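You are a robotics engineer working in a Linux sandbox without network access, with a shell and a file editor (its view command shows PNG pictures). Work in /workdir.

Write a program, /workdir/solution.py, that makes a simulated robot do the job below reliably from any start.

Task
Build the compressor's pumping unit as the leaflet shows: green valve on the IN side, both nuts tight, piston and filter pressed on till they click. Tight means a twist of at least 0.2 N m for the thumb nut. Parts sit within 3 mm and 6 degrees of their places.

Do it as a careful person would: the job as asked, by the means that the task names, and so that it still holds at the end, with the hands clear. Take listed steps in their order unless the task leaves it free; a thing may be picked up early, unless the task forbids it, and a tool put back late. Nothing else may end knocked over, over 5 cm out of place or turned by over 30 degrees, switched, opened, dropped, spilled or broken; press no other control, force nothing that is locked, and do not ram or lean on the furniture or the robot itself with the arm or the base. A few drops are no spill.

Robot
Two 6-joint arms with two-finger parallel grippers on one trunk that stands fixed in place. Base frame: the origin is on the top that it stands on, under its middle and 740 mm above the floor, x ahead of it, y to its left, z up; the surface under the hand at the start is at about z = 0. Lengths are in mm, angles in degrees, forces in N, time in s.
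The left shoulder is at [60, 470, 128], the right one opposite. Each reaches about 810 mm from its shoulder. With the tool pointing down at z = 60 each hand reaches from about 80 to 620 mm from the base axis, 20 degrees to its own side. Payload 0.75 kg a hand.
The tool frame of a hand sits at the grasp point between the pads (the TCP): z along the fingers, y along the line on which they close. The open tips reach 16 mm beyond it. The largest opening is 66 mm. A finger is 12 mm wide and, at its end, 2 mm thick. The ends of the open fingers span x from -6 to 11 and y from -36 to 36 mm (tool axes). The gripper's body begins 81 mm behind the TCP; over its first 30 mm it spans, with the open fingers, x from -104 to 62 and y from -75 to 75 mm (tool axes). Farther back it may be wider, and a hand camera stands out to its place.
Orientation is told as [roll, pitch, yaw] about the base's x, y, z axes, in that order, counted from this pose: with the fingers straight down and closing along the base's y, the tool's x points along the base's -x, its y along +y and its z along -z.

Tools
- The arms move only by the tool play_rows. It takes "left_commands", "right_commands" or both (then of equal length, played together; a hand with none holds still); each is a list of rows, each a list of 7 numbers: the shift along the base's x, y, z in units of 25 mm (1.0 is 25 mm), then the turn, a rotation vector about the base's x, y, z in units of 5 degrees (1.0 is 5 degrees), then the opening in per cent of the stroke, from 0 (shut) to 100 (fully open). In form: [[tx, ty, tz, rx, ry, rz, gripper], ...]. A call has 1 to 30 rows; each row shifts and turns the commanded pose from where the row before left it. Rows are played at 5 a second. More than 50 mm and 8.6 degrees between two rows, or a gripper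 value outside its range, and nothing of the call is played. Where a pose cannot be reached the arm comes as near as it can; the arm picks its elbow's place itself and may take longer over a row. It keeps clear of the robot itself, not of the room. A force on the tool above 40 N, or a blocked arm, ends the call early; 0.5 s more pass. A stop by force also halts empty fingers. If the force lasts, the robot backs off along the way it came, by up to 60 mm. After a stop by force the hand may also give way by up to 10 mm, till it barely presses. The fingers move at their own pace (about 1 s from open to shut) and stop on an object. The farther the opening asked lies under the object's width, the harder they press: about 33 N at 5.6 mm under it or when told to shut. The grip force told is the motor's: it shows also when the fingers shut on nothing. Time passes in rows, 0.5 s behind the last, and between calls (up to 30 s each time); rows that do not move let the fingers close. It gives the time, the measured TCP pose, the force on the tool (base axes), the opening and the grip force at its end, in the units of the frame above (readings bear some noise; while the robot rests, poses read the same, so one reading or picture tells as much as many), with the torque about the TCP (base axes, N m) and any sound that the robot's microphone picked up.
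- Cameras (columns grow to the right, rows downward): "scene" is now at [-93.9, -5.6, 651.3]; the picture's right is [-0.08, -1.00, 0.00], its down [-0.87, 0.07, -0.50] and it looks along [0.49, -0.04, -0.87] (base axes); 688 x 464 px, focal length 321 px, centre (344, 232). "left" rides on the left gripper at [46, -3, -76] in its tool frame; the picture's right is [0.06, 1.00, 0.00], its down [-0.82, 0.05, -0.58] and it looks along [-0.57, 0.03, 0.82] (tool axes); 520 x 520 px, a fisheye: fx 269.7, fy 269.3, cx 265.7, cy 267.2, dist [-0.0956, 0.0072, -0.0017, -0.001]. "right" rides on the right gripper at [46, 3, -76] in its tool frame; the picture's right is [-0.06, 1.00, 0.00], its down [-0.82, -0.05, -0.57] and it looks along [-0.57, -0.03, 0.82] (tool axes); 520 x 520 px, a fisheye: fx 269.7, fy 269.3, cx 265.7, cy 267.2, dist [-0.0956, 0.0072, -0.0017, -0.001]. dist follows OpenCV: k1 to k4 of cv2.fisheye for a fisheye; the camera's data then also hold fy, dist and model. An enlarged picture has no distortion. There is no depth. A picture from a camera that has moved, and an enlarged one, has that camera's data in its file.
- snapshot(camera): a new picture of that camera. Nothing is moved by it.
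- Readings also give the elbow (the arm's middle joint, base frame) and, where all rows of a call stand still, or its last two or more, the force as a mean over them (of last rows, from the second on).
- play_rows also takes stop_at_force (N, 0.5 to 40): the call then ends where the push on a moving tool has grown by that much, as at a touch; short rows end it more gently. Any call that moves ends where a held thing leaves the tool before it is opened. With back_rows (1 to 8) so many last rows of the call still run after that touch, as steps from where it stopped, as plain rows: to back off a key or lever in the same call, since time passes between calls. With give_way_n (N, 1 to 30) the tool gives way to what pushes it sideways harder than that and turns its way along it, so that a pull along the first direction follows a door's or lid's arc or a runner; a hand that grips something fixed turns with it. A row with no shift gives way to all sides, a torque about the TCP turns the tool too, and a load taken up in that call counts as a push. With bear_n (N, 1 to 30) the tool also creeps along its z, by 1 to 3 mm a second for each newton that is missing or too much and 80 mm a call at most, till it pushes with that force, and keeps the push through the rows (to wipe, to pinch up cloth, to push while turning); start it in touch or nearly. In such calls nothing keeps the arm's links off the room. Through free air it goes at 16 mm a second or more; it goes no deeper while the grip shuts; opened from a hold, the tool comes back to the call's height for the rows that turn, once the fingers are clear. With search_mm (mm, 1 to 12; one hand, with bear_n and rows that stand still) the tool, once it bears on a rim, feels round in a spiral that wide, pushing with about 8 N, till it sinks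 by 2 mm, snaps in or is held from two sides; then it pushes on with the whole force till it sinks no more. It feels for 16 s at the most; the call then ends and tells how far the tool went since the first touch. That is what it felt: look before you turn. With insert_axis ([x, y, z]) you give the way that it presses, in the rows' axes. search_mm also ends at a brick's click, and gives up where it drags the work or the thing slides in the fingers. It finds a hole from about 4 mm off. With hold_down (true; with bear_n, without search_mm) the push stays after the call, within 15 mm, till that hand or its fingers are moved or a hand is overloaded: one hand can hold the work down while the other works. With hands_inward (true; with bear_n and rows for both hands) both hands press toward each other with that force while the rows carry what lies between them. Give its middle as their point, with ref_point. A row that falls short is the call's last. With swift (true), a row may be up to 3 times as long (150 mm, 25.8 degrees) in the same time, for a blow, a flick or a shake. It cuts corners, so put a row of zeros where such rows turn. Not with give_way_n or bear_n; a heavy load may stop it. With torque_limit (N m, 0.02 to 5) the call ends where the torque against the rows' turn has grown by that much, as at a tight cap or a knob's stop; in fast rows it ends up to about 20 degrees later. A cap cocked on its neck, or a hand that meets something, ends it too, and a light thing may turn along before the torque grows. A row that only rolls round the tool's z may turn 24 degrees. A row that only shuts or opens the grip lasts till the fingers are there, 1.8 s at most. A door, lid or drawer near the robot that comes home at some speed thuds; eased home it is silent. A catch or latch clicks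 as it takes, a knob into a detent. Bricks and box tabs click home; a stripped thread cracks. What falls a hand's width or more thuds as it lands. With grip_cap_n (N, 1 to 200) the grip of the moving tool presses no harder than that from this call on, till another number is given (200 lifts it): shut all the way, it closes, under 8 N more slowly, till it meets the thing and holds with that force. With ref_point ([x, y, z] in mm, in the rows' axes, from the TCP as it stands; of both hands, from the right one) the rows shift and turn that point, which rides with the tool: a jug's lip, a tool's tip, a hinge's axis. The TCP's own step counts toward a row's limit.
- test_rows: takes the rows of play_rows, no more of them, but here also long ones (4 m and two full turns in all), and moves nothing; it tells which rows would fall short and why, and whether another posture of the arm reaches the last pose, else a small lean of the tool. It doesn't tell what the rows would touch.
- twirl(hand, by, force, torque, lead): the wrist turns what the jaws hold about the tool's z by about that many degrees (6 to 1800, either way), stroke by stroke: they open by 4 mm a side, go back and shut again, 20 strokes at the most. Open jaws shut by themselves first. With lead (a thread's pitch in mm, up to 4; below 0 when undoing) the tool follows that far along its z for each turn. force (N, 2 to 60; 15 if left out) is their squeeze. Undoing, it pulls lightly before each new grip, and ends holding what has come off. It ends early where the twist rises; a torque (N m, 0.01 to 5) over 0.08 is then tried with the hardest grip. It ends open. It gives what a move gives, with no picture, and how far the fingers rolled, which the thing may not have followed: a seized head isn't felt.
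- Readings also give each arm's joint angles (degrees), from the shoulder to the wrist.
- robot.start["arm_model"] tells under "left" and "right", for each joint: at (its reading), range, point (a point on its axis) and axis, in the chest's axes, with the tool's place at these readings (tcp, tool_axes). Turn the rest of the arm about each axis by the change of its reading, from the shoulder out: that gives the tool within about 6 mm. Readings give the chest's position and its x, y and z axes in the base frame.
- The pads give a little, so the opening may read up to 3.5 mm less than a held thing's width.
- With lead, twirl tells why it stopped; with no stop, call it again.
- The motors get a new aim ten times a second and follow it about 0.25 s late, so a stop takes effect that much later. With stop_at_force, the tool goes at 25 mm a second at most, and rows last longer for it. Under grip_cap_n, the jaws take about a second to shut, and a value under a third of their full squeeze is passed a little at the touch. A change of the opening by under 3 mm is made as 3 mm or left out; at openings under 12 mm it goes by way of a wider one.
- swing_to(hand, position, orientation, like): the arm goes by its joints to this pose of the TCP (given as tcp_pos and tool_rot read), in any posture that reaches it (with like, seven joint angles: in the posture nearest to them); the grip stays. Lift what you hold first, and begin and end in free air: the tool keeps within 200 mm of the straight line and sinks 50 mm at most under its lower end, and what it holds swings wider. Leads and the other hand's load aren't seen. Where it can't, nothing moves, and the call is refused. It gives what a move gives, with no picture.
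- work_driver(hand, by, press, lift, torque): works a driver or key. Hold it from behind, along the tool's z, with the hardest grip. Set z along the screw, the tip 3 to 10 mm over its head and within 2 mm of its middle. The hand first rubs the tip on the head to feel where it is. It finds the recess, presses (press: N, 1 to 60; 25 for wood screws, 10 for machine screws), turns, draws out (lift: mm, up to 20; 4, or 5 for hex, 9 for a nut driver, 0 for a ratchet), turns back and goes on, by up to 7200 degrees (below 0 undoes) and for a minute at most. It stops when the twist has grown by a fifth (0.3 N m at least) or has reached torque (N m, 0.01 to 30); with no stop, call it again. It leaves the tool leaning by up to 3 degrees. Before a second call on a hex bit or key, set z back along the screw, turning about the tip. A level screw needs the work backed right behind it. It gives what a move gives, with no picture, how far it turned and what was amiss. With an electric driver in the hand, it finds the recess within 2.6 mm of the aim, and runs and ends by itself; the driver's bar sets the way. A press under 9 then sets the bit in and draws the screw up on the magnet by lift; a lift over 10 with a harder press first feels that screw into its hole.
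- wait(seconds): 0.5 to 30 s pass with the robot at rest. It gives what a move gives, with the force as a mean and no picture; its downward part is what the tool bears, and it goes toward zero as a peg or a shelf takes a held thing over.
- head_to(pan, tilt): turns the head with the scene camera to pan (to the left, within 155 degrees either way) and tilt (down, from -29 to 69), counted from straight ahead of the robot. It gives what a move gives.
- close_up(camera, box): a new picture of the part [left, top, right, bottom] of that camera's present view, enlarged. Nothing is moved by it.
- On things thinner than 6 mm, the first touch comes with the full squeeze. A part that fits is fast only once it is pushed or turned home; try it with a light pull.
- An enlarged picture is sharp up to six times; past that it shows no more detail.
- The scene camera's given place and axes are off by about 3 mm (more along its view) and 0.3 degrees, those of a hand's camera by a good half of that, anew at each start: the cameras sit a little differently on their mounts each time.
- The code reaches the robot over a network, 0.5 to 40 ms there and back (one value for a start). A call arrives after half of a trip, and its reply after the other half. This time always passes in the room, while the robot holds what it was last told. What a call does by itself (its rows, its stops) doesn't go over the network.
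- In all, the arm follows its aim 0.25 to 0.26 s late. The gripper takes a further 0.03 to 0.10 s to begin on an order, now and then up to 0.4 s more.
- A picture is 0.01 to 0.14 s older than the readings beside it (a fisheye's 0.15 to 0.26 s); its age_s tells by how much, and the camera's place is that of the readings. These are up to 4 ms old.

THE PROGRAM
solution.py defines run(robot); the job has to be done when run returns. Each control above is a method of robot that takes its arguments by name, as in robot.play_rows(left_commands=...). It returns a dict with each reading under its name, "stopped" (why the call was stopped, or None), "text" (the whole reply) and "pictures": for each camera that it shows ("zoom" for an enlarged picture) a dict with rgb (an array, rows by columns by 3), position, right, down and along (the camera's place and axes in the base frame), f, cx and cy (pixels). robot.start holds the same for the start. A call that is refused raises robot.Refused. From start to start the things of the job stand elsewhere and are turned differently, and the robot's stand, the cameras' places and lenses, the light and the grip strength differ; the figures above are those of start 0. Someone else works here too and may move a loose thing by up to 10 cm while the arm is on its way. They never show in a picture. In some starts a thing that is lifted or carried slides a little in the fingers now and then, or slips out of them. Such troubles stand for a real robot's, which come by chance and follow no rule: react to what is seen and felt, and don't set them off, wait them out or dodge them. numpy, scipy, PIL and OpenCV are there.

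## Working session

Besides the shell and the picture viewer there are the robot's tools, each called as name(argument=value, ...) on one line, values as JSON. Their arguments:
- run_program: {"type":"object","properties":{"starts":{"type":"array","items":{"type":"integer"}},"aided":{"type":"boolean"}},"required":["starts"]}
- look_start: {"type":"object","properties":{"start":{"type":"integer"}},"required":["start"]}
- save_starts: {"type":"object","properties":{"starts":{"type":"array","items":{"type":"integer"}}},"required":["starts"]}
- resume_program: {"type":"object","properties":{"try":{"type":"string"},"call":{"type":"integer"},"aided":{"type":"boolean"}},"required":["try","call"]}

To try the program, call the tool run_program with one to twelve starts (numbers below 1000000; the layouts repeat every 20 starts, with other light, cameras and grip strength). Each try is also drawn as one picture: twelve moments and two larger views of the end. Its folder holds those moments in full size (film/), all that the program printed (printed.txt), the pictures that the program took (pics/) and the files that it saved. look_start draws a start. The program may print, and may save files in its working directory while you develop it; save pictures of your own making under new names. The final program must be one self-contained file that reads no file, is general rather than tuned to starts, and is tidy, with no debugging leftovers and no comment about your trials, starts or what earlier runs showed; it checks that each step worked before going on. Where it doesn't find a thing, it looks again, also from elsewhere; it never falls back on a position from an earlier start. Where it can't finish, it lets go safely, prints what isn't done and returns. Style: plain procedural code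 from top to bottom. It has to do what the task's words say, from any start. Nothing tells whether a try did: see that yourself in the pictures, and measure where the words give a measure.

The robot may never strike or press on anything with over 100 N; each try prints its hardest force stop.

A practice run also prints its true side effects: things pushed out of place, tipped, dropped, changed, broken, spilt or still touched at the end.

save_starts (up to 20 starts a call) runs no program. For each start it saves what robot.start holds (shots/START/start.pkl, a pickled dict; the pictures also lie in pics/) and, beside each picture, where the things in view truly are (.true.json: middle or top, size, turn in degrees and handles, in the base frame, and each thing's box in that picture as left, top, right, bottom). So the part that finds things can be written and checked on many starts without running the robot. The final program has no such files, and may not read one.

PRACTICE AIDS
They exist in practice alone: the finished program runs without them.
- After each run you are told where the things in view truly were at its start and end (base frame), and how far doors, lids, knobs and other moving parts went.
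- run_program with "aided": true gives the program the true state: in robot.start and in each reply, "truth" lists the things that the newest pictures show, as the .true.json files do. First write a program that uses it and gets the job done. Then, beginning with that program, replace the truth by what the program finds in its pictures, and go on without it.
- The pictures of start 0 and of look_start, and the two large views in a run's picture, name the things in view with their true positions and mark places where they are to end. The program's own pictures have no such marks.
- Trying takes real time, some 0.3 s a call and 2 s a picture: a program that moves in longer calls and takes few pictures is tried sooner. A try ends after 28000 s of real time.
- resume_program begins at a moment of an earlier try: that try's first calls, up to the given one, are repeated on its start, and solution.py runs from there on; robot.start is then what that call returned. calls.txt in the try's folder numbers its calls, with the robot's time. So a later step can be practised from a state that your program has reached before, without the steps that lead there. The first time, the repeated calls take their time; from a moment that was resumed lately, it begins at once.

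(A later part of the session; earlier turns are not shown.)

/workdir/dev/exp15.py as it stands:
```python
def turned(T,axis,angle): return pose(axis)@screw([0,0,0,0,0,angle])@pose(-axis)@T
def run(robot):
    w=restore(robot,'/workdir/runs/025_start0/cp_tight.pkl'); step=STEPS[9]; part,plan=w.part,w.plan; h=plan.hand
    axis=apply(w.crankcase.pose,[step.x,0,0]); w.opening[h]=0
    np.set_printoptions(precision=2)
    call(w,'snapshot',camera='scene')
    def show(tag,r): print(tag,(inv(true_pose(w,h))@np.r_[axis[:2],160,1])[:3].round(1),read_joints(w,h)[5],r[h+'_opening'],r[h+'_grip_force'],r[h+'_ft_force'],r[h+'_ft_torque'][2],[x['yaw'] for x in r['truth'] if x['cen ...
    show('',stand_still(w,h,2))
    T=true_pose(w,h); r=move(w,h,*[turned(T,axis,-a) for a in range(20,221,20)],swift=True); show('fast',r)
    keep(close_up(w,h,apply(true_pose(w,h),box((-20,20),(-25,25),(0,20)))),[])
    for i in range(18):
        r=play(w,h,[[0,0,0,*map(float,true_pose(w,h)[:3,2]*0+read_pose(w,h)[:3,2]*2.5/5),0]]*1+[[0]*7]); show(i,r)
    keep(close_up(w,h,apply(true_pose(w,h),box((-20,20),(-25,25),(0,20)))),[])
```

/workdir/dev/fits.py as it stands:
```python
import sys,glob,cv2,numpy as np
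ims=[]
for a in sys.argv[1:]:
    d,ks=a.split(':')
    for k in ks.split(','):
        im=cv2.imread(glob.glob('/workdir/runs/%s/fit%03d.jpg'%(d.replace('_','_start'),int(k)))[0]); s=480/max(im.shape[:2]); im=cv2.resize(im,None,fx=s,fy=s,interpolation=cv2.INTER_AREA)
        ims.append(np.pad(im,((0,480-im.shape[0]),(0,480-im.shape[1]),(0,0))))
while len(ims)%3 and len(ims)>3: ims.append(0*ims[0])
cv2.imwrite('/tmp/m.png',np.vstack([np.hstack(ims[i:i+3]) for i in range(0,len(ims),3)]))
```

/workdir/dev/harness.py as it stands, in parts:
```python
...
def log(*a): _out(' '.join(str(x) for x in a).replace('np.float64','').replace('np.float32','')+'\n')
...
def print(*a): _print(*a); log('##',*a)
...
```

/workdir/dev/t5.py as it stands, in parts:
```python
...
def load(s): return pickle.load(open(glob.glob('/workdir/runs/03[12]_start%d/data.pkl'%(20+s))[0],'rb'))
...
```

run_program(starts=[42,43,45,47,53,58,59,66])

```text
start 42: the program ran to its end; ended at 1079 s after 675 calls; force stops 0; side effects: none; picture: runs/038_start42/film.png
truly, at the start (base frame, mm): cylinder liner middle [488.0, 392.0, 25.0], turned -88.0 degrees; finned cylinder middle [390.0, 205.0, 23.0], turned -82.0 degrees; valve plate middle [153.0, 148.0, 5.0], turned 59.0 degrees; inlet valve middle [413.0, -306.0, 10.0], turned -2.0 degrees; outlet valve middle [193.0, -193.0, 10.0], turned 13.0 degrees; cylinder head middle [83.0, -112.0, 18.0], turned -165.0 degrees; black spacer middle [108.0, -285.0, 4.0], turned -126.0 degrees; black spacer middle [352.0, -62.0, 4.0], turned -128.0 degrees; piston middle [185.0, 313.0, 14.0], turned -134.0 degrees; thumb nut middle [433.0, -79.0, 7.0], turned 150.0 degrees; thumb nut middle [334.0, -200.0, 7.0], turned 130.0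 degrees; intake filter middle [94.0, 28.0, 15.0], turned 36.0 degrees; pump crankcase middle [280.0, 80.0, 81.0], turned -90.0 degrees; leaflet middle [574.0, -41.0, 133.0], turned -87.0 degrees
truly, at the end (base frame, mm): finned cylinder middle [269.0, 84.0, 89.0], turned -90.0 degrees; valve plate middle [269.0, 83.0, 117.0], turned 90.0 degrees; cylinder head middle [269.0, 82.0, 140.0], turned 90.0 degrees; thumb nut middle [269.0, 117.0, 160.0], turned -84.0 degrees; thumb nut middle [269.0, 49.0, 160.0], turned -86.0 degrees; intake filter middle [269.0, 82.0, 168.0], turned 172.0 degrees; pressure gauge middle [240.0, 723.0, 43.0], turned -90.0 degrees; regulator bonnet middle [355.0, 720.0, 32.0], turned -90.0 degrees; wooden stand middle [240.0, 775.0, 11.0], turned -90.0 degrees; blue coupler middle [240.0, 827.0, 34.0], turned -90.0 degrees
Not done: []

start 43: the program ran to its end; ended at 913 s after 616 calls; force stops 0; side effects: none; picture: runs/038_start43/film.png
truly, at the start (base frame, mm): cylinder liner middle [251.0, 226.0, 25.0], turned -49.0 degrees; finned cylinder middle [359.0, 438.0, 23.0], turned -170.0 degrees; valve plate middle [219.0, 361.0, 5.0], turned 59.0 degrees; inlet valve middle [132.0, -100.0, 10.0], turned 164.0 degrees; outlet valve middle [269.0, -163.0, 10.0], turned -118.0 degrees; cylinder head middle [91.0, -210.0, 18.0], turned 157.0 degrees; black spacer middle [325.0, -279.0, 4.0], turned 142.0 degrees; black spacer middle [348.0, -73.0, 4.0], turned 167.0 degrees; piston middle [325.0, 269.0, 14.0], turned 48.0 degrees; thumb nut middle [232.0, -66.0, 7.0], turned 81.0 degrees; thumb nut middle [410.0, -1.0, 7.0], turned 142.0 degrees; intake filter middle [183.0, -180.0, 15.0],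 turned 172.0 degrees; pump crankcase middle [280.0, 80.0, 81.0], turned -90.0 degrees; leaflet middle [576.0, 172.0, 133.0], turned -92.0 degrees
truly, at the end (base frame, mm): finned cylinder middle [269.0, 82.0, 89.0], turned 89.0 degrees; valve plate middle [269.0, 82.0, 117.0], turned 89.0 degrees; cylinder head middle [269.0, 81.0, 140.0], turned 89.0 degrees; thumb nut middle [270.0, 116.0, 160.0], turned -120.0 degrees; thumb nut middle [269.0, 48.0, 160.0], turned -83.0 degrees; intake filter middle [269.0, 81.0, 168.0], turned 1.0 degrees; pressure gauge middle [240.0, 723.0, 43.0], turned -90.0 degrees; regulator bonnet middle [355.0, 720.0, 32.0], turned -90.0 degrees; wooden stand middle [240.0, 775.0, 11.0], turned -90.0 degrees; blue coupler middle [240.0, 827.0, 34.0], turned -90.0 degrees
Not done: []

start 45: the program ran to its end; ended at 857 s after 609 calls; force stops 0; side effects: none; picture: runs/038_start45/film.png
truly, at the start (base frame, mm): cylinder liner middle [84.0, 191.0, 25.0], turned -123.0 degrees; finned cylinder middle [353.0, 26.0, 23.0], turned 176.0 degrees; valve plate middle [454.0, 257.0, 5.0], turned -150.0 degrees; inlet valve middle [155.0, 96.0, 10.0], turned 148.0 degrees; outlet valve middle [140.0, -107.0, 10.0], turned 35.0 degrees; cylinder head middle [17.0, -120.0, 18.0], turned -13.0 degrees; black spacer middle [354.0, -191.0, 4.0], turned -140.0 degrees; black spacer middle [296.0, -399.0, 4.0], turned 118.0 degrees; piston middle [265.0, 327.0, 14.0], turned 137.0 degrees; thumb nut middle [313.0, -209.0, 7.0], turned -92.0 degrees; thumb nut middle [359.0, -289.0, 7.0], turned 132.0 degrees; intake filter middle [70.0, -241.0, 15.0], turned 99.0 degrees; pump crankcase middle [230.0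, -20.0, 81.0], turned -90.0 degrees; leaflet middle [540.0, -36.0, 133.0], turned -87.0 degrees
truly, at the end (base frame, mm): cylinder liner middle [216.0, -23.0, 87.0], turned -65.0 degrees; finned cylinder middle [216.0, -23.0, 89.0], turned 88.0 degrees; valve plate middle [217.0, -23.0, 117.0], turned -91.0 degrees; inlet valve middle [217.0, -12.0, 126.0], turned -169.0 degrees; outlet valve middle [216.0, -35.0, 126.0], turned 124.0 degrees; cylinder head middle [216.0, -23.0, 140.0], turned -91.0 degrees; piston middle [216.0, -23.0, 86.0], turned 77.0 degrees; thumb nut middle [216.0, -57.0, 160.0], turned 67.0 degrees; thumb nut middle [217.0, 11.0, 160.0], turned -55.0 degrees; intake filter middle [216.0, -23.0, 168.0], turned 60.0 degrees; pressure gauge middle [190.0, 623.0, 43.0], turned -90.0 degrees; regulator bonnet middle [305.0, 620.0, 32.0], turned -90.0 degrees; wooden stand middle [190.0, 675.0, 11.0], turned -90.0 degrees; blue coupler middle [190.0, 727.0, 34.0], turned -90.0 degrees; valve plunger middle [280.0, 750.0, 25.0], turned -90.0 degrees
Not done: []

start 47: the program ran to its end; ended at 946 s after 645 calls; force stops 0; side effects: none; picture: runs/038_start47/film.png
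truly, at the start (base frame, mm): cylinder liner middle [283.0, 336.0, 25.0], turned -133.0 degrees; finned cylinder middle [353.0, 245.0, 23.0], turned 165.0 degrees; valve plate middle [402.0, 113.0, 5.0], turned -64.0 degrees; inlet valve middle [146.0, 16.0, 10.0], turned -75.0 degrees; outlet valve middle [186.0, 29.0, 10.0], turned -94.0 degrees; cylinder head middle [242.0, -171.0, 18.0], turned -23.0 degrees; black spacer middle [332.0, -201.0, 4.0], turned 8.0 degrees; piston middle [263.0, 224.0, 14.0], turned 62.0 degrees; thumb nut middle [326.0, -344.0, 7.0], turned 129.0 degrees; thumb nut middle [439.0, -43.0, 7.0], turned 120.0 degrees; intake filter middle [11.0, -180.0, 15.0], turned 76.0 degrees; pump crankcase middle [280.0, -20.0, 81.0], turned -90.0 degrees; leaflet middle [587.0, 100.0, 133.0], turned -85.0 degrees
truly, at the end (base frame, mm): cylinder liner middle [269.0, -19.0, 87.0], turned -162.0 degrees; finned cylinder middle [268.0, -18.0, 89.0], turned 91.0 degrees; valve plate middle [269.0, -19.0, 117.0], turned -90.0 degrees; inlet valve middle [269.0, -8.0, 126.0], turned -13.0 degrees; outlet valve middle [269.0, -31.0, 126.0], turned -108.0 degrees; cylinder head middle [269.0, -20.0, 140.0], turned -90.0 degrees; black spacer middle [269.0, -53.0, 150.0], turned 23.0 degrees; black spacer middle [269.0, 15.0, 150.0], turned -167.0 degrees; thumb nut middle [268.0, 15.0, 160.0], turned -57.0 degrees; thumb nut middle [269.0, -53.0, 160.0], turned -113.0 degrees; intake filter middle [269.0, -20.0, 168.0], turned -45.0 degrees; pressure gauge middle [240.0, 623.0, 43.0], turned -90.0 degrees; regulator bonnet middle [355.0, 620.0, 32.0], turned -90.0 degrees; wooden stand middle [240.0, 675.0, 11.0], turned -90.0 degrees; blue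 coupler middle [240.0, 727.0, 34.0], turned -90.0 degrees; valve plunger middle [330.0, 750.0, 25.0], turned -90.0 degrees
Trouble with the head: stopped in row 7 (right hand): the held thing left the tool; the commanded pose 
Trouble with the nut: the nut is not where it was
Not done: []

start 53: the program ran to its end; ended at 1125 s after 733 calls; force stops 0; side effects: none; picture: runs/038_start53/film.png
truly, at the start (base frame, mm): cylinder liner middle [411.0, 257.0, 25.0], turned 23.0 degrees; finned cylinder middle [332.0, 213.0, 23.0], turned 87.0 degrees; valve plate middle [218.0, 304.0, 5.0], turned -126.0 degrees; inlet valve middle [231.0, -209.0, 10.0], turned 56.0 degrees; outlet valve middle [392.0, 3.0, 10.0], turned 92.0 degrees; cylinder head middle [184.0, -97.0, 18.0], turned -174.0 degrees; black spacer middle [174.0, -25.0, 4.0], turned -75.0 degrees; black spacer middle [220.0, -342.0, 4.0], turned 28.0 degrees; piston middle [338.0, -119.0, 14.0], turned -57.0 degrees; thumb nut middle [381.0, -287.0, 7.0], turned 25.0 degrees; thumb nut middle [84.0, -187.0, 7.0], turned 168.0 degrees; intake filter middle [315.0, -183.0, 15.0], turned 29.0 degrees; pump crankcase middle [280.0, 30.0, 81.0], turned -90.0 degrees; leaflet middle [604.0, 18.0, 133.0], turned -89.0 degrees
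truly, at the end (base frame, mm): finned cylinder middle [266.0, 24.0, 89.0], turned 89.0 degrees; valve plate middle [266.0, 24.0, 117.0], turned -92.0 degrees; cylinder head middle [266.0, 23.0, 140.0], turned 89.0 degrees; black spacer middle [267.0, 57.0, 150.0], turned -16.0 degrees; thumb nut middle [267.0, 58.0, 160.0], turned 66.0 degrees; thumb nut middle [266.0, -10.0, 160.0], turned 161.0 degrees; intake filter middle [266.0, 23.0, 168.0], turned -37.0 degrees; pressure gauge middle [240.0, 673.0, 43.0], turned -90.0 degrees; regulator bonnet middle [355.0, 670.0, 32.0], turned -90.0 degrees; wooden stand middle [240.0, 725.0, 11.0], turned -90.0 degrees
Not done: []

start 58: the program ran to its end; ended at 712 s after 602 calls; force stops 3, the hardest at 40 N; side effects: none; picture: runs/038_start58/film.png
truly, at the start (base frame, mm): cylinder liner middle [84.0, 37.0, 25.0], turned -87.0 degrees; finned cylinder middle [93.0, 185.0, 23.0], turned 96.0 degrees; valve plate middle [231.0, 248.0, 5.0], turned 70.0 degrees; inlet valve middle [254.0, 0.0, 10.0], turned -16.0 degrees; outlet valve middle [339.0, -258.0, 10.0], turned 56.0 degrees; cylinder head middle [236.0, -521.0, 18.0], turned -145.0 degrees; black spacer middle [391.0, -375.0, 4.0], turned -178.0 degrees; black spacer middle [259.0, -430.0, 4.0], turned 147.0 degrees; piston middle [338.0, 2.0, 14.0], turned 85.0 degrees; thumb nut middle [313.0, -301.0, 7.0], turned 90.0 degrees; thumb nut middle [351.0, -167.0, 7.0], turned -18.0 degrees; intake filter middle [175.0, -390.0, 15.0], turned -47.0 degrees; regulator bonnet middle [305.0, 520.0, 32.0], turned -90.0 degrees; pressure gauge middle [190.0, 523.0, 43.0], turned -90.0 degrees; valve plunger middle [280.0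, 650.0, 25.0], turned -90.0 degrees; blue coupler middle [190.0, 627.0, 34.0], turned -90.0 degrees
truly, at the end (base frame, mm): cylinder liner middle [215.0, -106.0, 87.0], turned -134.0 degrees; finned cylinder middle [455.0, -244.0, 26.0], turned 95.0 degrees; valve plate middle [231.0, 248.0, 5.0], turned 70.0 degrees; inlet valve middle [254.0, 0.0, 10.0], turned -16.0 degrees; outlet valve middle [339.0, -258.0, 10.0], turned 56.0 degrees; cylinder head middle [236.0, -521.0, 18.0], turned -145.0 degrees; black spacer middle [391.0, -375.0, 4.0], turned -178.0 degrees; black spacer middle [259.0, -430.0, 4.0], turned 147.0 degrees; piston middle [215.0, -106.0, 86.0], turned 96.0 degrees; thumb nut middle [313.0, -301.0, 7.0], turned 90.0 degrees; thumb nut middle [351.0, -167.0, 7.0], turned -18.0 degrees; intake filter middle [175.0, -390.0, 15.0], turned -47.0 degrees; pressure gauge middle [190.0, 523.0, 43.0], turned -90.0 degrees; regulator bonnet middle [305.0, 520.0, 32.0], turned -90.0 degrees; blue coupler middle [190.0, 627.0, 34.0], turned -90.0 degrees; wooden stand middle [190.0, 575.0, 11.0], turned -90.0 degrees
Trouble with the finned cylinder: the fingers have missed the finned cylinder
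Trouble with the finned cylinder: stopped in row 5 (left hand): the force on the tool passed its limit at 40 N (th
Trouble with the finned cylinder: stopped in row 3 (left hand): the force on the tool passed its limit at 40 N (th
Trouble with the finned cylinder: stopped in row 2 (left hand): the force on the tool passed its limit at 40 N (th
Trouble with the finned cylinder: the finned cylinder is not where it was
Trouble with the finned cylinder: there is no finned cylinder that a hand can get at
Trouble with the finned cylinder: there is no finned cylinder that a hand can get at
Trouble with the finned cylinder: there is no finned cylinder that a hand can get at
Not done: ['finned cylinder', 'valve plate', 'green valve', 'red valve', 'head', 'spacer', 'spacer', 'nut', 'nut', 'filter']

start 59: the program crashed; ended at 278 s after 210 calls; force stops 0; side effects: pump barrel is still touched; picture: runs/038_start59/film.png
truly, at the start (base frame, mm): cylinder liner middle [288.0, 286.0, 25.0], turned -62.0 degrees; finned cylinder middle [-16.0, 222.0, 23.0], turned -126.0 degrees; valve plate middle [289.0, 166.0, 5.0], turned -61.0 degrees; inlet valve middle [291.0, 67.0, 10.0], turned 35.0 degrees; outlet valve middle [333.0, -274.0, 10.0], turned -98.0 degrees; cylinder head middle [-6.0, -273.0, 18.0], turned 128.0 degrees; black spacer middle [304.0, -88.0, 4.0], turned -131.0 degrees; black spacer middle [438.0, -157.0, 4.0], turned 95.0 degrees; piston middle [119.0, 233.0, 14.0], turned 62.0 degrees; thumb nut middle [269.0, -312.0, 7.0], turned -152.0 degrees; thumb nut middle [84.0, -90.0, 7.0], turned -168.0 degrees; intake filter middle [396.0, -241.0, 15.0], turned 69.0 degrees; leaflet middle [487.0, 116.0, 133.0], turned -84.0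 degrees; pump crankcase middle [180.0, -20.0, 81.0], turned -90.0 degrees
truly, at the end (base frame, mm): cylinder liner middle [174.0, -63.0, 87.0], turned -137.0 degrees; finned cylinder middle [-6.0, 236.0, 32.0], turned -133.0 degrees; valve plate middle [289.0, 166.0, 5.0], turned -61.0 degrees; inlet valve middle [291.0, 67.0, 10.0], turned 35.0 degrees; outlet valve middle [333.0, -274.0, 10.0], turned -98.0 degrees; cylinder head middle [-6.0, -273.0, 18.0], turned 128.0 degrees; black spacer middle [304.0, -88.0, 4.0], turned -131.0 degrees; black spacer middle [438.0, -157.0, 4.0], turned 95.0 degrees; piston middle [175.0, -62.0, 86.0], turned 41.0 degrees; thumb nut middle [269.0, -312.0, 7.0], turned -152.0 degrees; thumb nut middle [84.0, -90.0, 7.0], turned -168.0 degrees; intake filter middle [396.0, -241.0, 15.0], turned 69.0 degrees; pump crankcase middle [185.0, -62.0, 81.0], turned -91.0 degrees; pressure gauge middle [140.0, 623.0, 43.0], turned -90.0 degrees; regulator bonnet middle [255.0, 620.0, 32.0], turned -90.0 degrees; wooden stand middle [140.0, 675.0, 11.0], turned -90.0 degrees
Trouble with the finned cylinder: the hand cannot get to its place
Trouble with the finned cylinder: the pump is not where it was
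Trouble with the finned cylinder: the hand cannot get to its place
Trouble with the finned cylinder: the hand cannot get to its place
Trouble with the finned cylinder: the hand cannot get to its place
Trouble with the finned cylinder: the hand cannot get to its place
Trouble with the finned cylinder: the hand cannot get to its place
Trouble with the finned cylinder: the hand cannot get to its place
Traceback (most recent call last):
  File "solution.py", line 1621, in run
    work(w)
    ~~~~^^^
  File "solution.py", line 1629, in work
    clear_hands(w, step)
    ~~~~~~~~~~~^^^^^^^^^
  File "solution.py", line 1588, in clear_hands
    set_down(w, part, part.home)
    ~~~~~~~~^^^^^^^^^^^^^^^^^^^^
  File "solution.py", line 1403, in set_down
    settle(w, hand, shifted(goal, 4 * UP), 3)
    ~~~~~~^^^^^^^^^^^^^^^^^^^^^^^^^^^^^^^^^^^
  File "solution.py", line 1178, in settle
    raise Setback("the hand cannot get to its place")
<run_path>.Setback: the hand cannot get to its place

start 66: the program ran to its end; ended at 806 s after 581 calls; force stops 0; side effects: none; picture: runs/038_start66/film.png
truly, at the start (base frame, mm): cylinder liner middle [308.0, 386.0, 25.0], turned -10.0 degrees; finned cylinder middle [330.0, 199.0, 23.0], turned -54.0 degrees; valve plate middle [85.0, 236.0, 5.0], turned -8.0 degrees; inlet valve middle [270.0, -282.0, 10.0], turned 117.0 degrees; outlet valve middle [372.0, -167.0, 10.0], turned -100.0 degrees; cylinder head middle [477.0, -306.0, 18.0], turned 90.0 degrees; black spacer middle [172.0, -308.0, 4.0], turned 168.0 degrees; black spacer middle [308.0, -121.0, 4.0], turned 63.0 degrees; piston middle [261.0, 100.0, 14.0], turned 158.0 degrees; thumb nut middle [328.0, -329.0, 7.0], turned -132.0 degrees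; thumb nut middle [323.0, -188.0, 7.0], turned -88.0 degrees; intake filter middle [352.0, -78.0, 15.0], turned 2.0 degrees; pump crankcase middle [230.0, -20.0, 81.0], turned -90.0 degrees; leaflet middle [520.0, -11.0, 133.0], turned -95.0 degrees
truly, at the end (base frame, mm): finned cylinder middle [219.0, -18.0, 89.0], turned -91.0 degrees; valve plate middle [219.0, -20.0, 117.0], turned 89.0 degrees; cylinder head middle [219.0, -20.0, 140.0], turned -91.0 degrees; piston middle [219.0, -19.0, 86.0], turned 143.0 degrees; thumb nut middle [219.0, -53.0, 160.0], turned 25.0 degrees; thumb nut middle [220.0, 15.0, 160.0], turned 43.0 degrees; intake filter middle [401.0, -43.0, 15.0], turned -30.0 degrees; pressure gauge middle [190.0, 623.0, 43.0], turned -90.0 degrees; regulator bonnet middle [305.0, 620.0, 32.0], turned -90.0 degrees; wooden stand middle [190.0, 675.0, 11.0], turned -90.0 degrees; blue coupler middle [190.0, 727.0, 34.0], turned -90.0 degrees; valve plunger middle [280.0, 750.0, 25.0], turned -90.0 degrees
Trouble with the filter: the filter is not where it was
Trouble with the filter: there is no filter that a hand can get at
Trouble with the filter: there is no filter that a hand can get at
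Trouble with the filter: there is no filter that a hand can get at
Trouble with the filter: there is no filter that a hand can get at
Trouble with the filter: there is no filter that a hand can get at
Trouble with the filter: there is no filter that a hand can get at
Trouble with the filter: there is no filter that a hand can get at
Not done: ['filter']
```

```bash
cd /workdir; cat > dev/brief.sh <<'E'
#!/bin/bash
# usage: brief.sh RUN [start]  -> one-line-per-event digest
for d in /workdir/runs/$1_start${2:-*}; do echo "--- $(basename $d): misses $(grep -c 'foot at' $d/log.txt) twists $(grep twist $d/log.txt | awk '$2>0.11{printf "%s ",$2}')"; grep -E "^##|>> " $d/log.txt | grep -v -E "torque grew|snap|Trouble" | cut -c1-150 | head -8; done
E
chmod +x dev/brief.sh; dev/brief.sh 038
```

```text
--- 038_start42: misses 12 twists 0.12 0.33 0.38 0.33 0.12 0.26 0.30 0.25 
## Not done: []
--- 038_start43: misses 12 twists 0.12 0.22 0.21 0.30 0.12 0.18 0.21 0.21 
## Not done: []
--- 038_start45: misses 13 twists 0.12 0.20 0.20 0.26 0.32 0.12 0.18 0.27 0.24 
  >> 104 play_rows left hand out of reach, approached as fa:row 8 (row 8: the arm is stretched; short by 7.0 mm and 0.0 degrees)
## Not done: []
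--- 038_start47: misses 13 twists 0.12 0.22 0.26 0.19 0.12 0.23 0.30 0.27 
  >> 205 play_rows stopped in row 7 (right hand): the held thing left the tool; the commanded pose is now the measured one
  >> 439 play_rows right hand out of reach, approached as f:row 11 (row 11: joint 5 at its end (1 is at the shoulder); short by 12.0 mm and 0.0 degree
## Not done: []
--- 038_start53: misses 12 twists 0.12 0.27 0.37 0.28 0.12 0.31 0.35 0.31 
  >> 203 play_rows left hand out of reach, approached as fa:row 7 (row 7: the arm is stretched; short by 10.0 mm and 0.0 degrees)
## Not done: []
--- 038_start58: misses 2 twists 
  >> 131 play_rows stopped in row 5 (left hand): the force on the tool passed its limit at 40 N (the readings are from after the ; stops so far:1, the
  >> 132 play_rows stops so far:1, the hardest at 40 N
  >> 133 play_rows stops so far:1, the hardest at 40 N
  >> 134 play_rows stopped in row 3 (left hand): the force on the tool passed its limit at 40 N (the readings are from after the ; stops so far:2, the
  >> 135 play_rows stops so far:2, the hardest at 40 N
  >> 136 play_rows stopped in row 2 (left hand): the force on the tool passed its limit at 40 N (the readings are from after the ; stops so far:3, the
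  >> 137 play_rows stops so far:3, the hardest at 40 N
  >> 138 play_rows stops so far:3, the hardest at 40 N
--- 038_start59: misses 4 twists 
  >> 92 play_rows left hand out of reach, approached as fa:row 1 (row 1: the arm would meet the robot's body; short by 6.0 mm and 0.0 degrees)
  >> 93 play_rows left hand out of reach, approached as fa:row 1 (row 1: the arm would meet the robot's body; short by 5.0 mm and 0.0 degrees)
  >> 94 play_rows left hand out of reach, approached as fa:row 1 (row 1: the arm would meet the robot's body; short by 5.0 mm and 0.0 degrees)
  >> 95 play_rows left hand out of reach, approached as fa:row 1 (row 1: the arm would meet the robot's body; short by 5.0 mm and 0.0 degrees)
  >> 96 play_rows left hand out of reach, approached as fa:row 1 (row 1: the arm would meet the robot's body; short by 5.0 mm and 0.0 degrees)
  >> 97 play_rows left hand out of reach, approached as fa:row 1 (row 1: the arm would meet the robot's body; short by 5.0 mm and 0.0 degrees)
  >> 98 play_rows left hand out of reach, approached as fa:row 1 (row 1: the arm would meet the robot's body; short by 5.0 mm and 0.0 degrees)
  >> 158 play_rows left hand out of reach, approached as fa:row 3 (row 3: the arm would meet the robot's body; short by 4.0 mm and 0.0 degrees)
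--- 038_start66: misses 11 twists 0.12 0.18 0.21 0.24 0.12 0.21 0.22 0.22 
  >> 530 play_rows right hand out of reach, approached as f:row 10 (row 10: joint 5 at its end (1 is at the shoulder); short by 8.0 mm and 0.0 degrees
## Not done: ['filter']
```

```bash
cd /workdir
grep -A22 "checkpoint 1 " runs/038_start58/log.txt | cut -c1-170; echo; grep -A24 "checkpoint 1 " runs/038_start59/log.txt | grep -v "would meet" | cut -c1-170; tail -12 runs/038_start66/log.txt | cut -c1-170 | head -5; python3 -c "
import cv2
a=cv2.imread('runs/038_start58/film.png')[600:]; b=cv2.imread('runs/038_start59/film.png')[600:]
import numpy as np; cv2.imwrite('/tmp/m.png',np.hstack([a[:,20:620],b[:,20:620]]))"
```

```text
== checkpoint 1 call 93 t 140.7
finned cylinder left leans 35/35 cost 12.8/15.1 True  t 148.0 call 97
[8]  locate finned cylinder [-0.2 -0.   0.6] 0.91
  settle [ 1.   1.1 11.2] [-0.8 -0.1 -0.6]
## Trouble with the finned cylinder: the fingers have missed the finned cylinder
survey cra[ 223 -119] nut[ 355 -165] fin[ 92 184] nut[ 318 -298] fil[ 195 -404]L val[233 249] spa[ 396 -372] spa[ 265 -428] hea[ 242 -518] gre[258   1] red[ 344 -256] mis
finned cylinder left leans -30/-30 cost 7.4/9.9 True  t 168.7 call 116
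[9]  locate finned cylinder [-0.1  0.4 -0.6] 0.98
  settle [-0.5 -0.2  8.7] [ 0.5 -0.1  0.1]
  gripped 53.6 23.8 [ 0.9 -0.1  0. ]
[10]  fit crankcase [ 0.2  0.6 -0. ] [ 0. -0. -0.] [0.98] 28
  >> 131 play_rows stopped in row 5 (left hand): the force on the tool passed its limit at 40 N (the readings are from after the ; stops so far:1, the hardest at 40 N
## Trouble with the finned cylinder: stopped in row 5 (left hand): the force on the tool passed its limit at 40 N (th
  >> 132 play_rows stops so far:1, the hardest at 40 N
  >> 133 play_rows stops so far:1, the hardest at 40 N
  >> 134 play_rows stopped in row 3 (left hand): the force on the tool passed its limit at 40 N (the readings are from after the ; stops so far:2, the hardest at 40 N
## Trouble with the finned cylinder: stopped in row 3 (left hand): the force on the tool passed its limit at 40 N (th
  >> 135 play_rows stops so far:2, the hardest at 40 N
  >> 136 play_rows stopped in row 2 (left hand): the force on the tool passed its limit at 40 N (the readings are from after the ; stops so far:3, the hardest at 40 N
## Trouble with the finned cylinder: stopped in row 2 (left hand): the force on the tool passed its limit at 40 N (th
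  >> 137 play_rows stops so far:3, the hardest at 40 N
  >> 138 play_rows stops so far:3, the hardest at 40 N
  >> 139 play_rows stops so far:3, the hardest at 40 N

== checkpoint 1 call 85 t 130.5
finned cylinder left leans -45/-45 cost 8.5/13.2 True  t 130.5 call 87
[8]  locate finned cylinder [-0.3  0.4  0.2] 0.99
  settle [-0.8  0.3 45.5] [-0.9  0.4 45.3] [-0.9  0.5 45.2] [-0.9  0.6 45.1] [-0.9  0.7 45. ] [-0.9  0.6 44.6] [-0.9  0.6 44.5]
## Trouble with the finned cylinder: the hand cannot get to its place
survey cra[172 -19] nut[ 86 -88] val[291 168] nut[ 270 -310] gre[294  69] spa[306 -86] hea[  -5 -271] fin[-14 225] red[ 334 -273] spa[ 439 -155] fil[ 405 -219]L missing [
finned cylinder left leans 45/45 cost 10.4/14.6 True  t 154.4 call 110
[9]  locate finned cylinder [-0.2 -0.4  1.6] 0.88
  settle [-1.3  1.3 10.4] [ 1.3  0.  -0.5]
  gripped 53.1 25.1 [ 1.1  0.5 -0.9]
[10]  fit crankcase [3.6 1.8 0.1] [-0.   0.  -1.4] [0.87] 131
[11]  fit finned cylinder [-0.3  2.8 -4.7] [ 8.9  0.2 -0. ] [0.87] 241
  settle [ 0.   0.7 10. ] [0.2 2.  5.9] [-1.   0.1  3.7] [0.4 0.3 0.9]
  sink 9>8.3 16>14.5 16>5.8 left 72.3 [-0.7, 10.4, 9.9]
  foot at [ 4.5 -1.7 74.5]
[12]  fit crankcase [  0.1 -13.1   1.1] [0.  0.  0.9] [0.65, 0.9] 105
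[13]  fit finned cylinder [ 0.  -0.8 -2. ] [ 0.9 -0.1 -0.1] [0.9] 241
  settle [ 1.5 -0.7 10.4] [-0.6  0.9  2.8] [-0.4 -0.1  0.3]
## Trouble with the filter: there is no filter that a hand can get at
survey cra[221 -19] fil[413 -23]L missing []
## Trouble with the filter: there is no filter that a hand can get at
survey cra[221 -19] fil[413 -23]L missing []
## Trouble with the filter: there is no filter that a hand can get at
```

View /tmp/m.png

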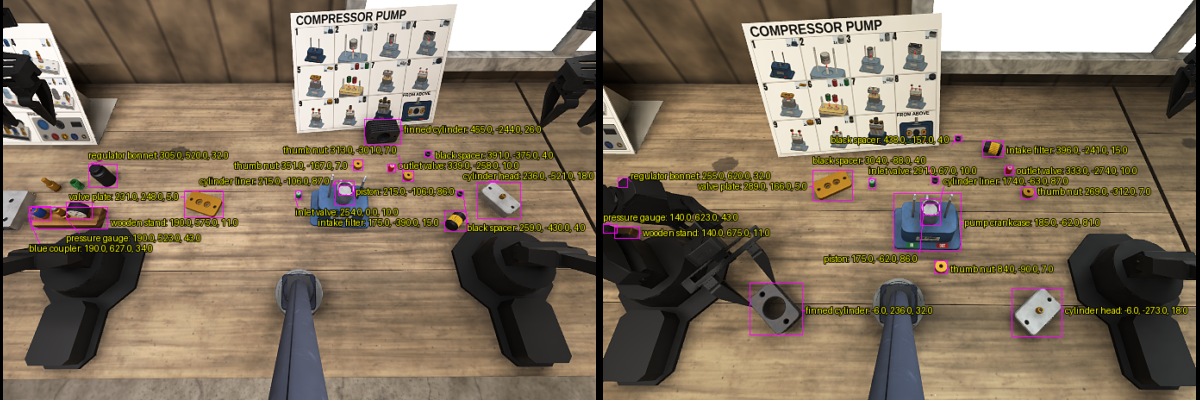

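```bash
cd /workdir; python3 - <<'E'
import pickle,numpy as np
s=pickle.load(open('shots/0/start.pkl','rb'))
m=s['arm_model']
for h in ('left','right'):
    print(h, [k for k in m[h]])
    for j in m[h]['joints']: print('  ',j)
E
grep -h -i "posture" runs/*/printed.txt | cut -c1-260 | sort | uniq -c | sort -rn | head -8; grep -l swing_to dev/exp*.py
```

```text
left ['at', 'range', 'point', 'axis', 'slides', 'tcp', 'tool_axes']
      3 6 {'stopped': None, 'left hand would fall short': 'row 1, 2 (row 1: joint 5 at its end (1 is at the shoulder); short by 60.0 mm and 0.0 degrees; another posture of the arm reaches the last pose)'}
      1 {'stopped': None, 'text': "right hand would fall short: row 2, 3 (row 2: the arm would meet the robot's body; short by 70.0 mm and 0.0 degrees; no clear posture reaches the last pose from here; it does with the tool turned by [0.0, 30.0, 0.0] degrees about the
      1 {'stopped': None, 'text': "right hand would fall short: row 2 (row 2: the arm would meet the robot's body; short by 76.0 mm and 0.0 degrees; no clear posture reaches the last pose from here; it does with the tool turned by [0.0, 30.0, 0.0] degrees about the ba
      1 right hand would fall short: row 2 (row 2: the arm would meet the robot's body; short by 72.0 mm and 0.0 degrees; no clear posture reaches the last pose from here; it does with the tool turned by [0.0, 30.0, 0.0] degrees about the base axes)
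      1 right hand would fall short: row 2 (row 2: the arm would meet the robot's body; short by 136.0 mm and 0.0 degrees; no clear posture reaches the last pose from here; it does with the tool turned by [0.0, 30.0, 0.0] degrees about the base axes)
      1 right 95 right : row 2 (row 2: BODY; short by 87.0 mm and 19.0 degrees; no clear posture reaches the last pose from here; it does with the tool turned by [-3.0, 30.0, 0.0] degrees about the base axes)
      1 right 85 right : row 2 (row 2: BODY; short by 41.0 mm and 9.0 degrees; no clear posture reaches the last pose from here; it does with the tool turned by [1.0, 15.0, 0.0] degrees about the base axes)
      1 right 78 right : row 2 (row 2: BODY; short by 9.0 mm and 2.0 degrees; no clear posture reaches the last pose from here; it does with the tool turned by [-8.0, 13.0, 0.0] degrees about the base axes)Traceback (most recent call last):
  File "<stdin>", line 6, in <module>
KeyError: 'joints'
```

```bash
cd /workdir; python3 - <<'E'
import pickle,numpy as np
s=pickle.load(open('shots/0/start.pkl','rb'))
m=s['arm_model']
for h in ('left',):
    for k in ('at','range','point','axis'): print(k,np.round(m[h][k],1).tolist())
print(m['right']['range'])
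E
grep -h "another posture" runs/*/printed.txt | cut -c1-200 | head -5; grep -c "" dev/exp15.py; grep -l test_rows dev/exp*.py
```

```text
at [54.2, 29.2, 0.0, 46.8, 0.0, 105.0, 53.9]
range [[-175.0, 175.0], [-104.0, 70.0], [0.0, 0.0], [2.0, 178.0], [-175.0, 175.0], [-105.0, 126.0], [-175.0, 175.0]]
point [[60.0, 470.0, -48.0], [60.0, 470.0, 0.0], [60.0, 470.0, 0.0], [176.2, 309.1, 232.8], [289.8, 151.7, 281.0], [346.6, 73.1, 305.2], [345.5, 74.5, 200.4]]
axis [[0.0, 0.0, -1.0], [0.8, 0.6, 0.0], [0.0, 0.0, 0.0], [0.8, 0.6, 0.0], [-0.6, 0.8, -0.2], [0.8, 0.6, -0.0], [0.0, -0.0, 1.0]]
[[-175.0, 175.0], [-104.0, 70.0], [0.0, 0.0], [2.0, 178.0], [-175.0, 175.0], [-105.0, 126.0], [-175.0, 175.0]]
6 {'stopped': None, 'left hand would fall short': 'row 1, 2 (row 1: joint 5 at its end (1 is at the shoulder); short by 60.0 mm and 0.0 degrees; another posture of the arm reaches the last pose)'}
6 {'stopped': None, 'left hand would fall short': 'row 1, 2 (row 1: joint 5 at its end (1 is at the shoulder); short by 60.0 mm and 0.0 degrees; another posture of the arm reaches the last pose)'}
6 {'stopped': None, 'left hand would fall short': 'row 1, 2 (row 1: joint 5 at its end (1 is at the shoulder); short by 60.0 mm and 0.0 degrees; another posture of the arm reaches the last pose)'}
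13
dev/exp5.py
dev/exp6.py
```

```bash
cd /workdir; sed -n '120,142p' runs/038_start58/calls.txt | tr '\n' ';'; ls runs/038_start58/film runs/038_start58/pics | head -40 | tr '\n' ' '; python3 dev/fits.py 038_58:8,9,10
```

```text
120 181.4 s close_up;121 183.0 s play_rows;122 184.3 s play_rows;123 185.2 s play_rows;124 187.1 s play_rows;125 189.4 s play_rows;126 192.0 s play_rows;127 193.3 s play_rows;128 193.3 s snapshot;129 195.6 s play_rows;130 195.7 s close_up;131 197.0 s play_rows;132 198.4 s play_rows;133 199.5 s play_rows;134 200.5 s play_rows;135 201.7 s play_rows;136 202.6 s play_rows;137 203.5 s play_rows;138 205.5 s play_rows;139 210.0 s play_rows;140 211.3 s play_rows;141 211.3 s snapshot;142 211.3 s close_up;runs/038_start58/film: 00_0s.png 01_44s.png 02_74s.png 03_110s.png 04_155s.png 05_192s.png 06_262s.png 07_308s.png 08_409s.png 09_558s.png 10_619s.png 11_712s.png  runs/038_start58/pics: 000_left.json 000_left.png 000_right.json 000_right.png 000_scene.json 000_scene.png 004_scene.json 004_scene.png 005_zoom.json 005_zoom.png 006_zoom.json 006_zoom.png 007_zoom.json 007_zoom.png 008_zoom.json 008_zoom.png 009_zoom.json 009_zoom.png 010_zoom.json 010_zoom.png 012_left.json 012_left.png 015_left.json 015_left.png 017_left.json 
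```

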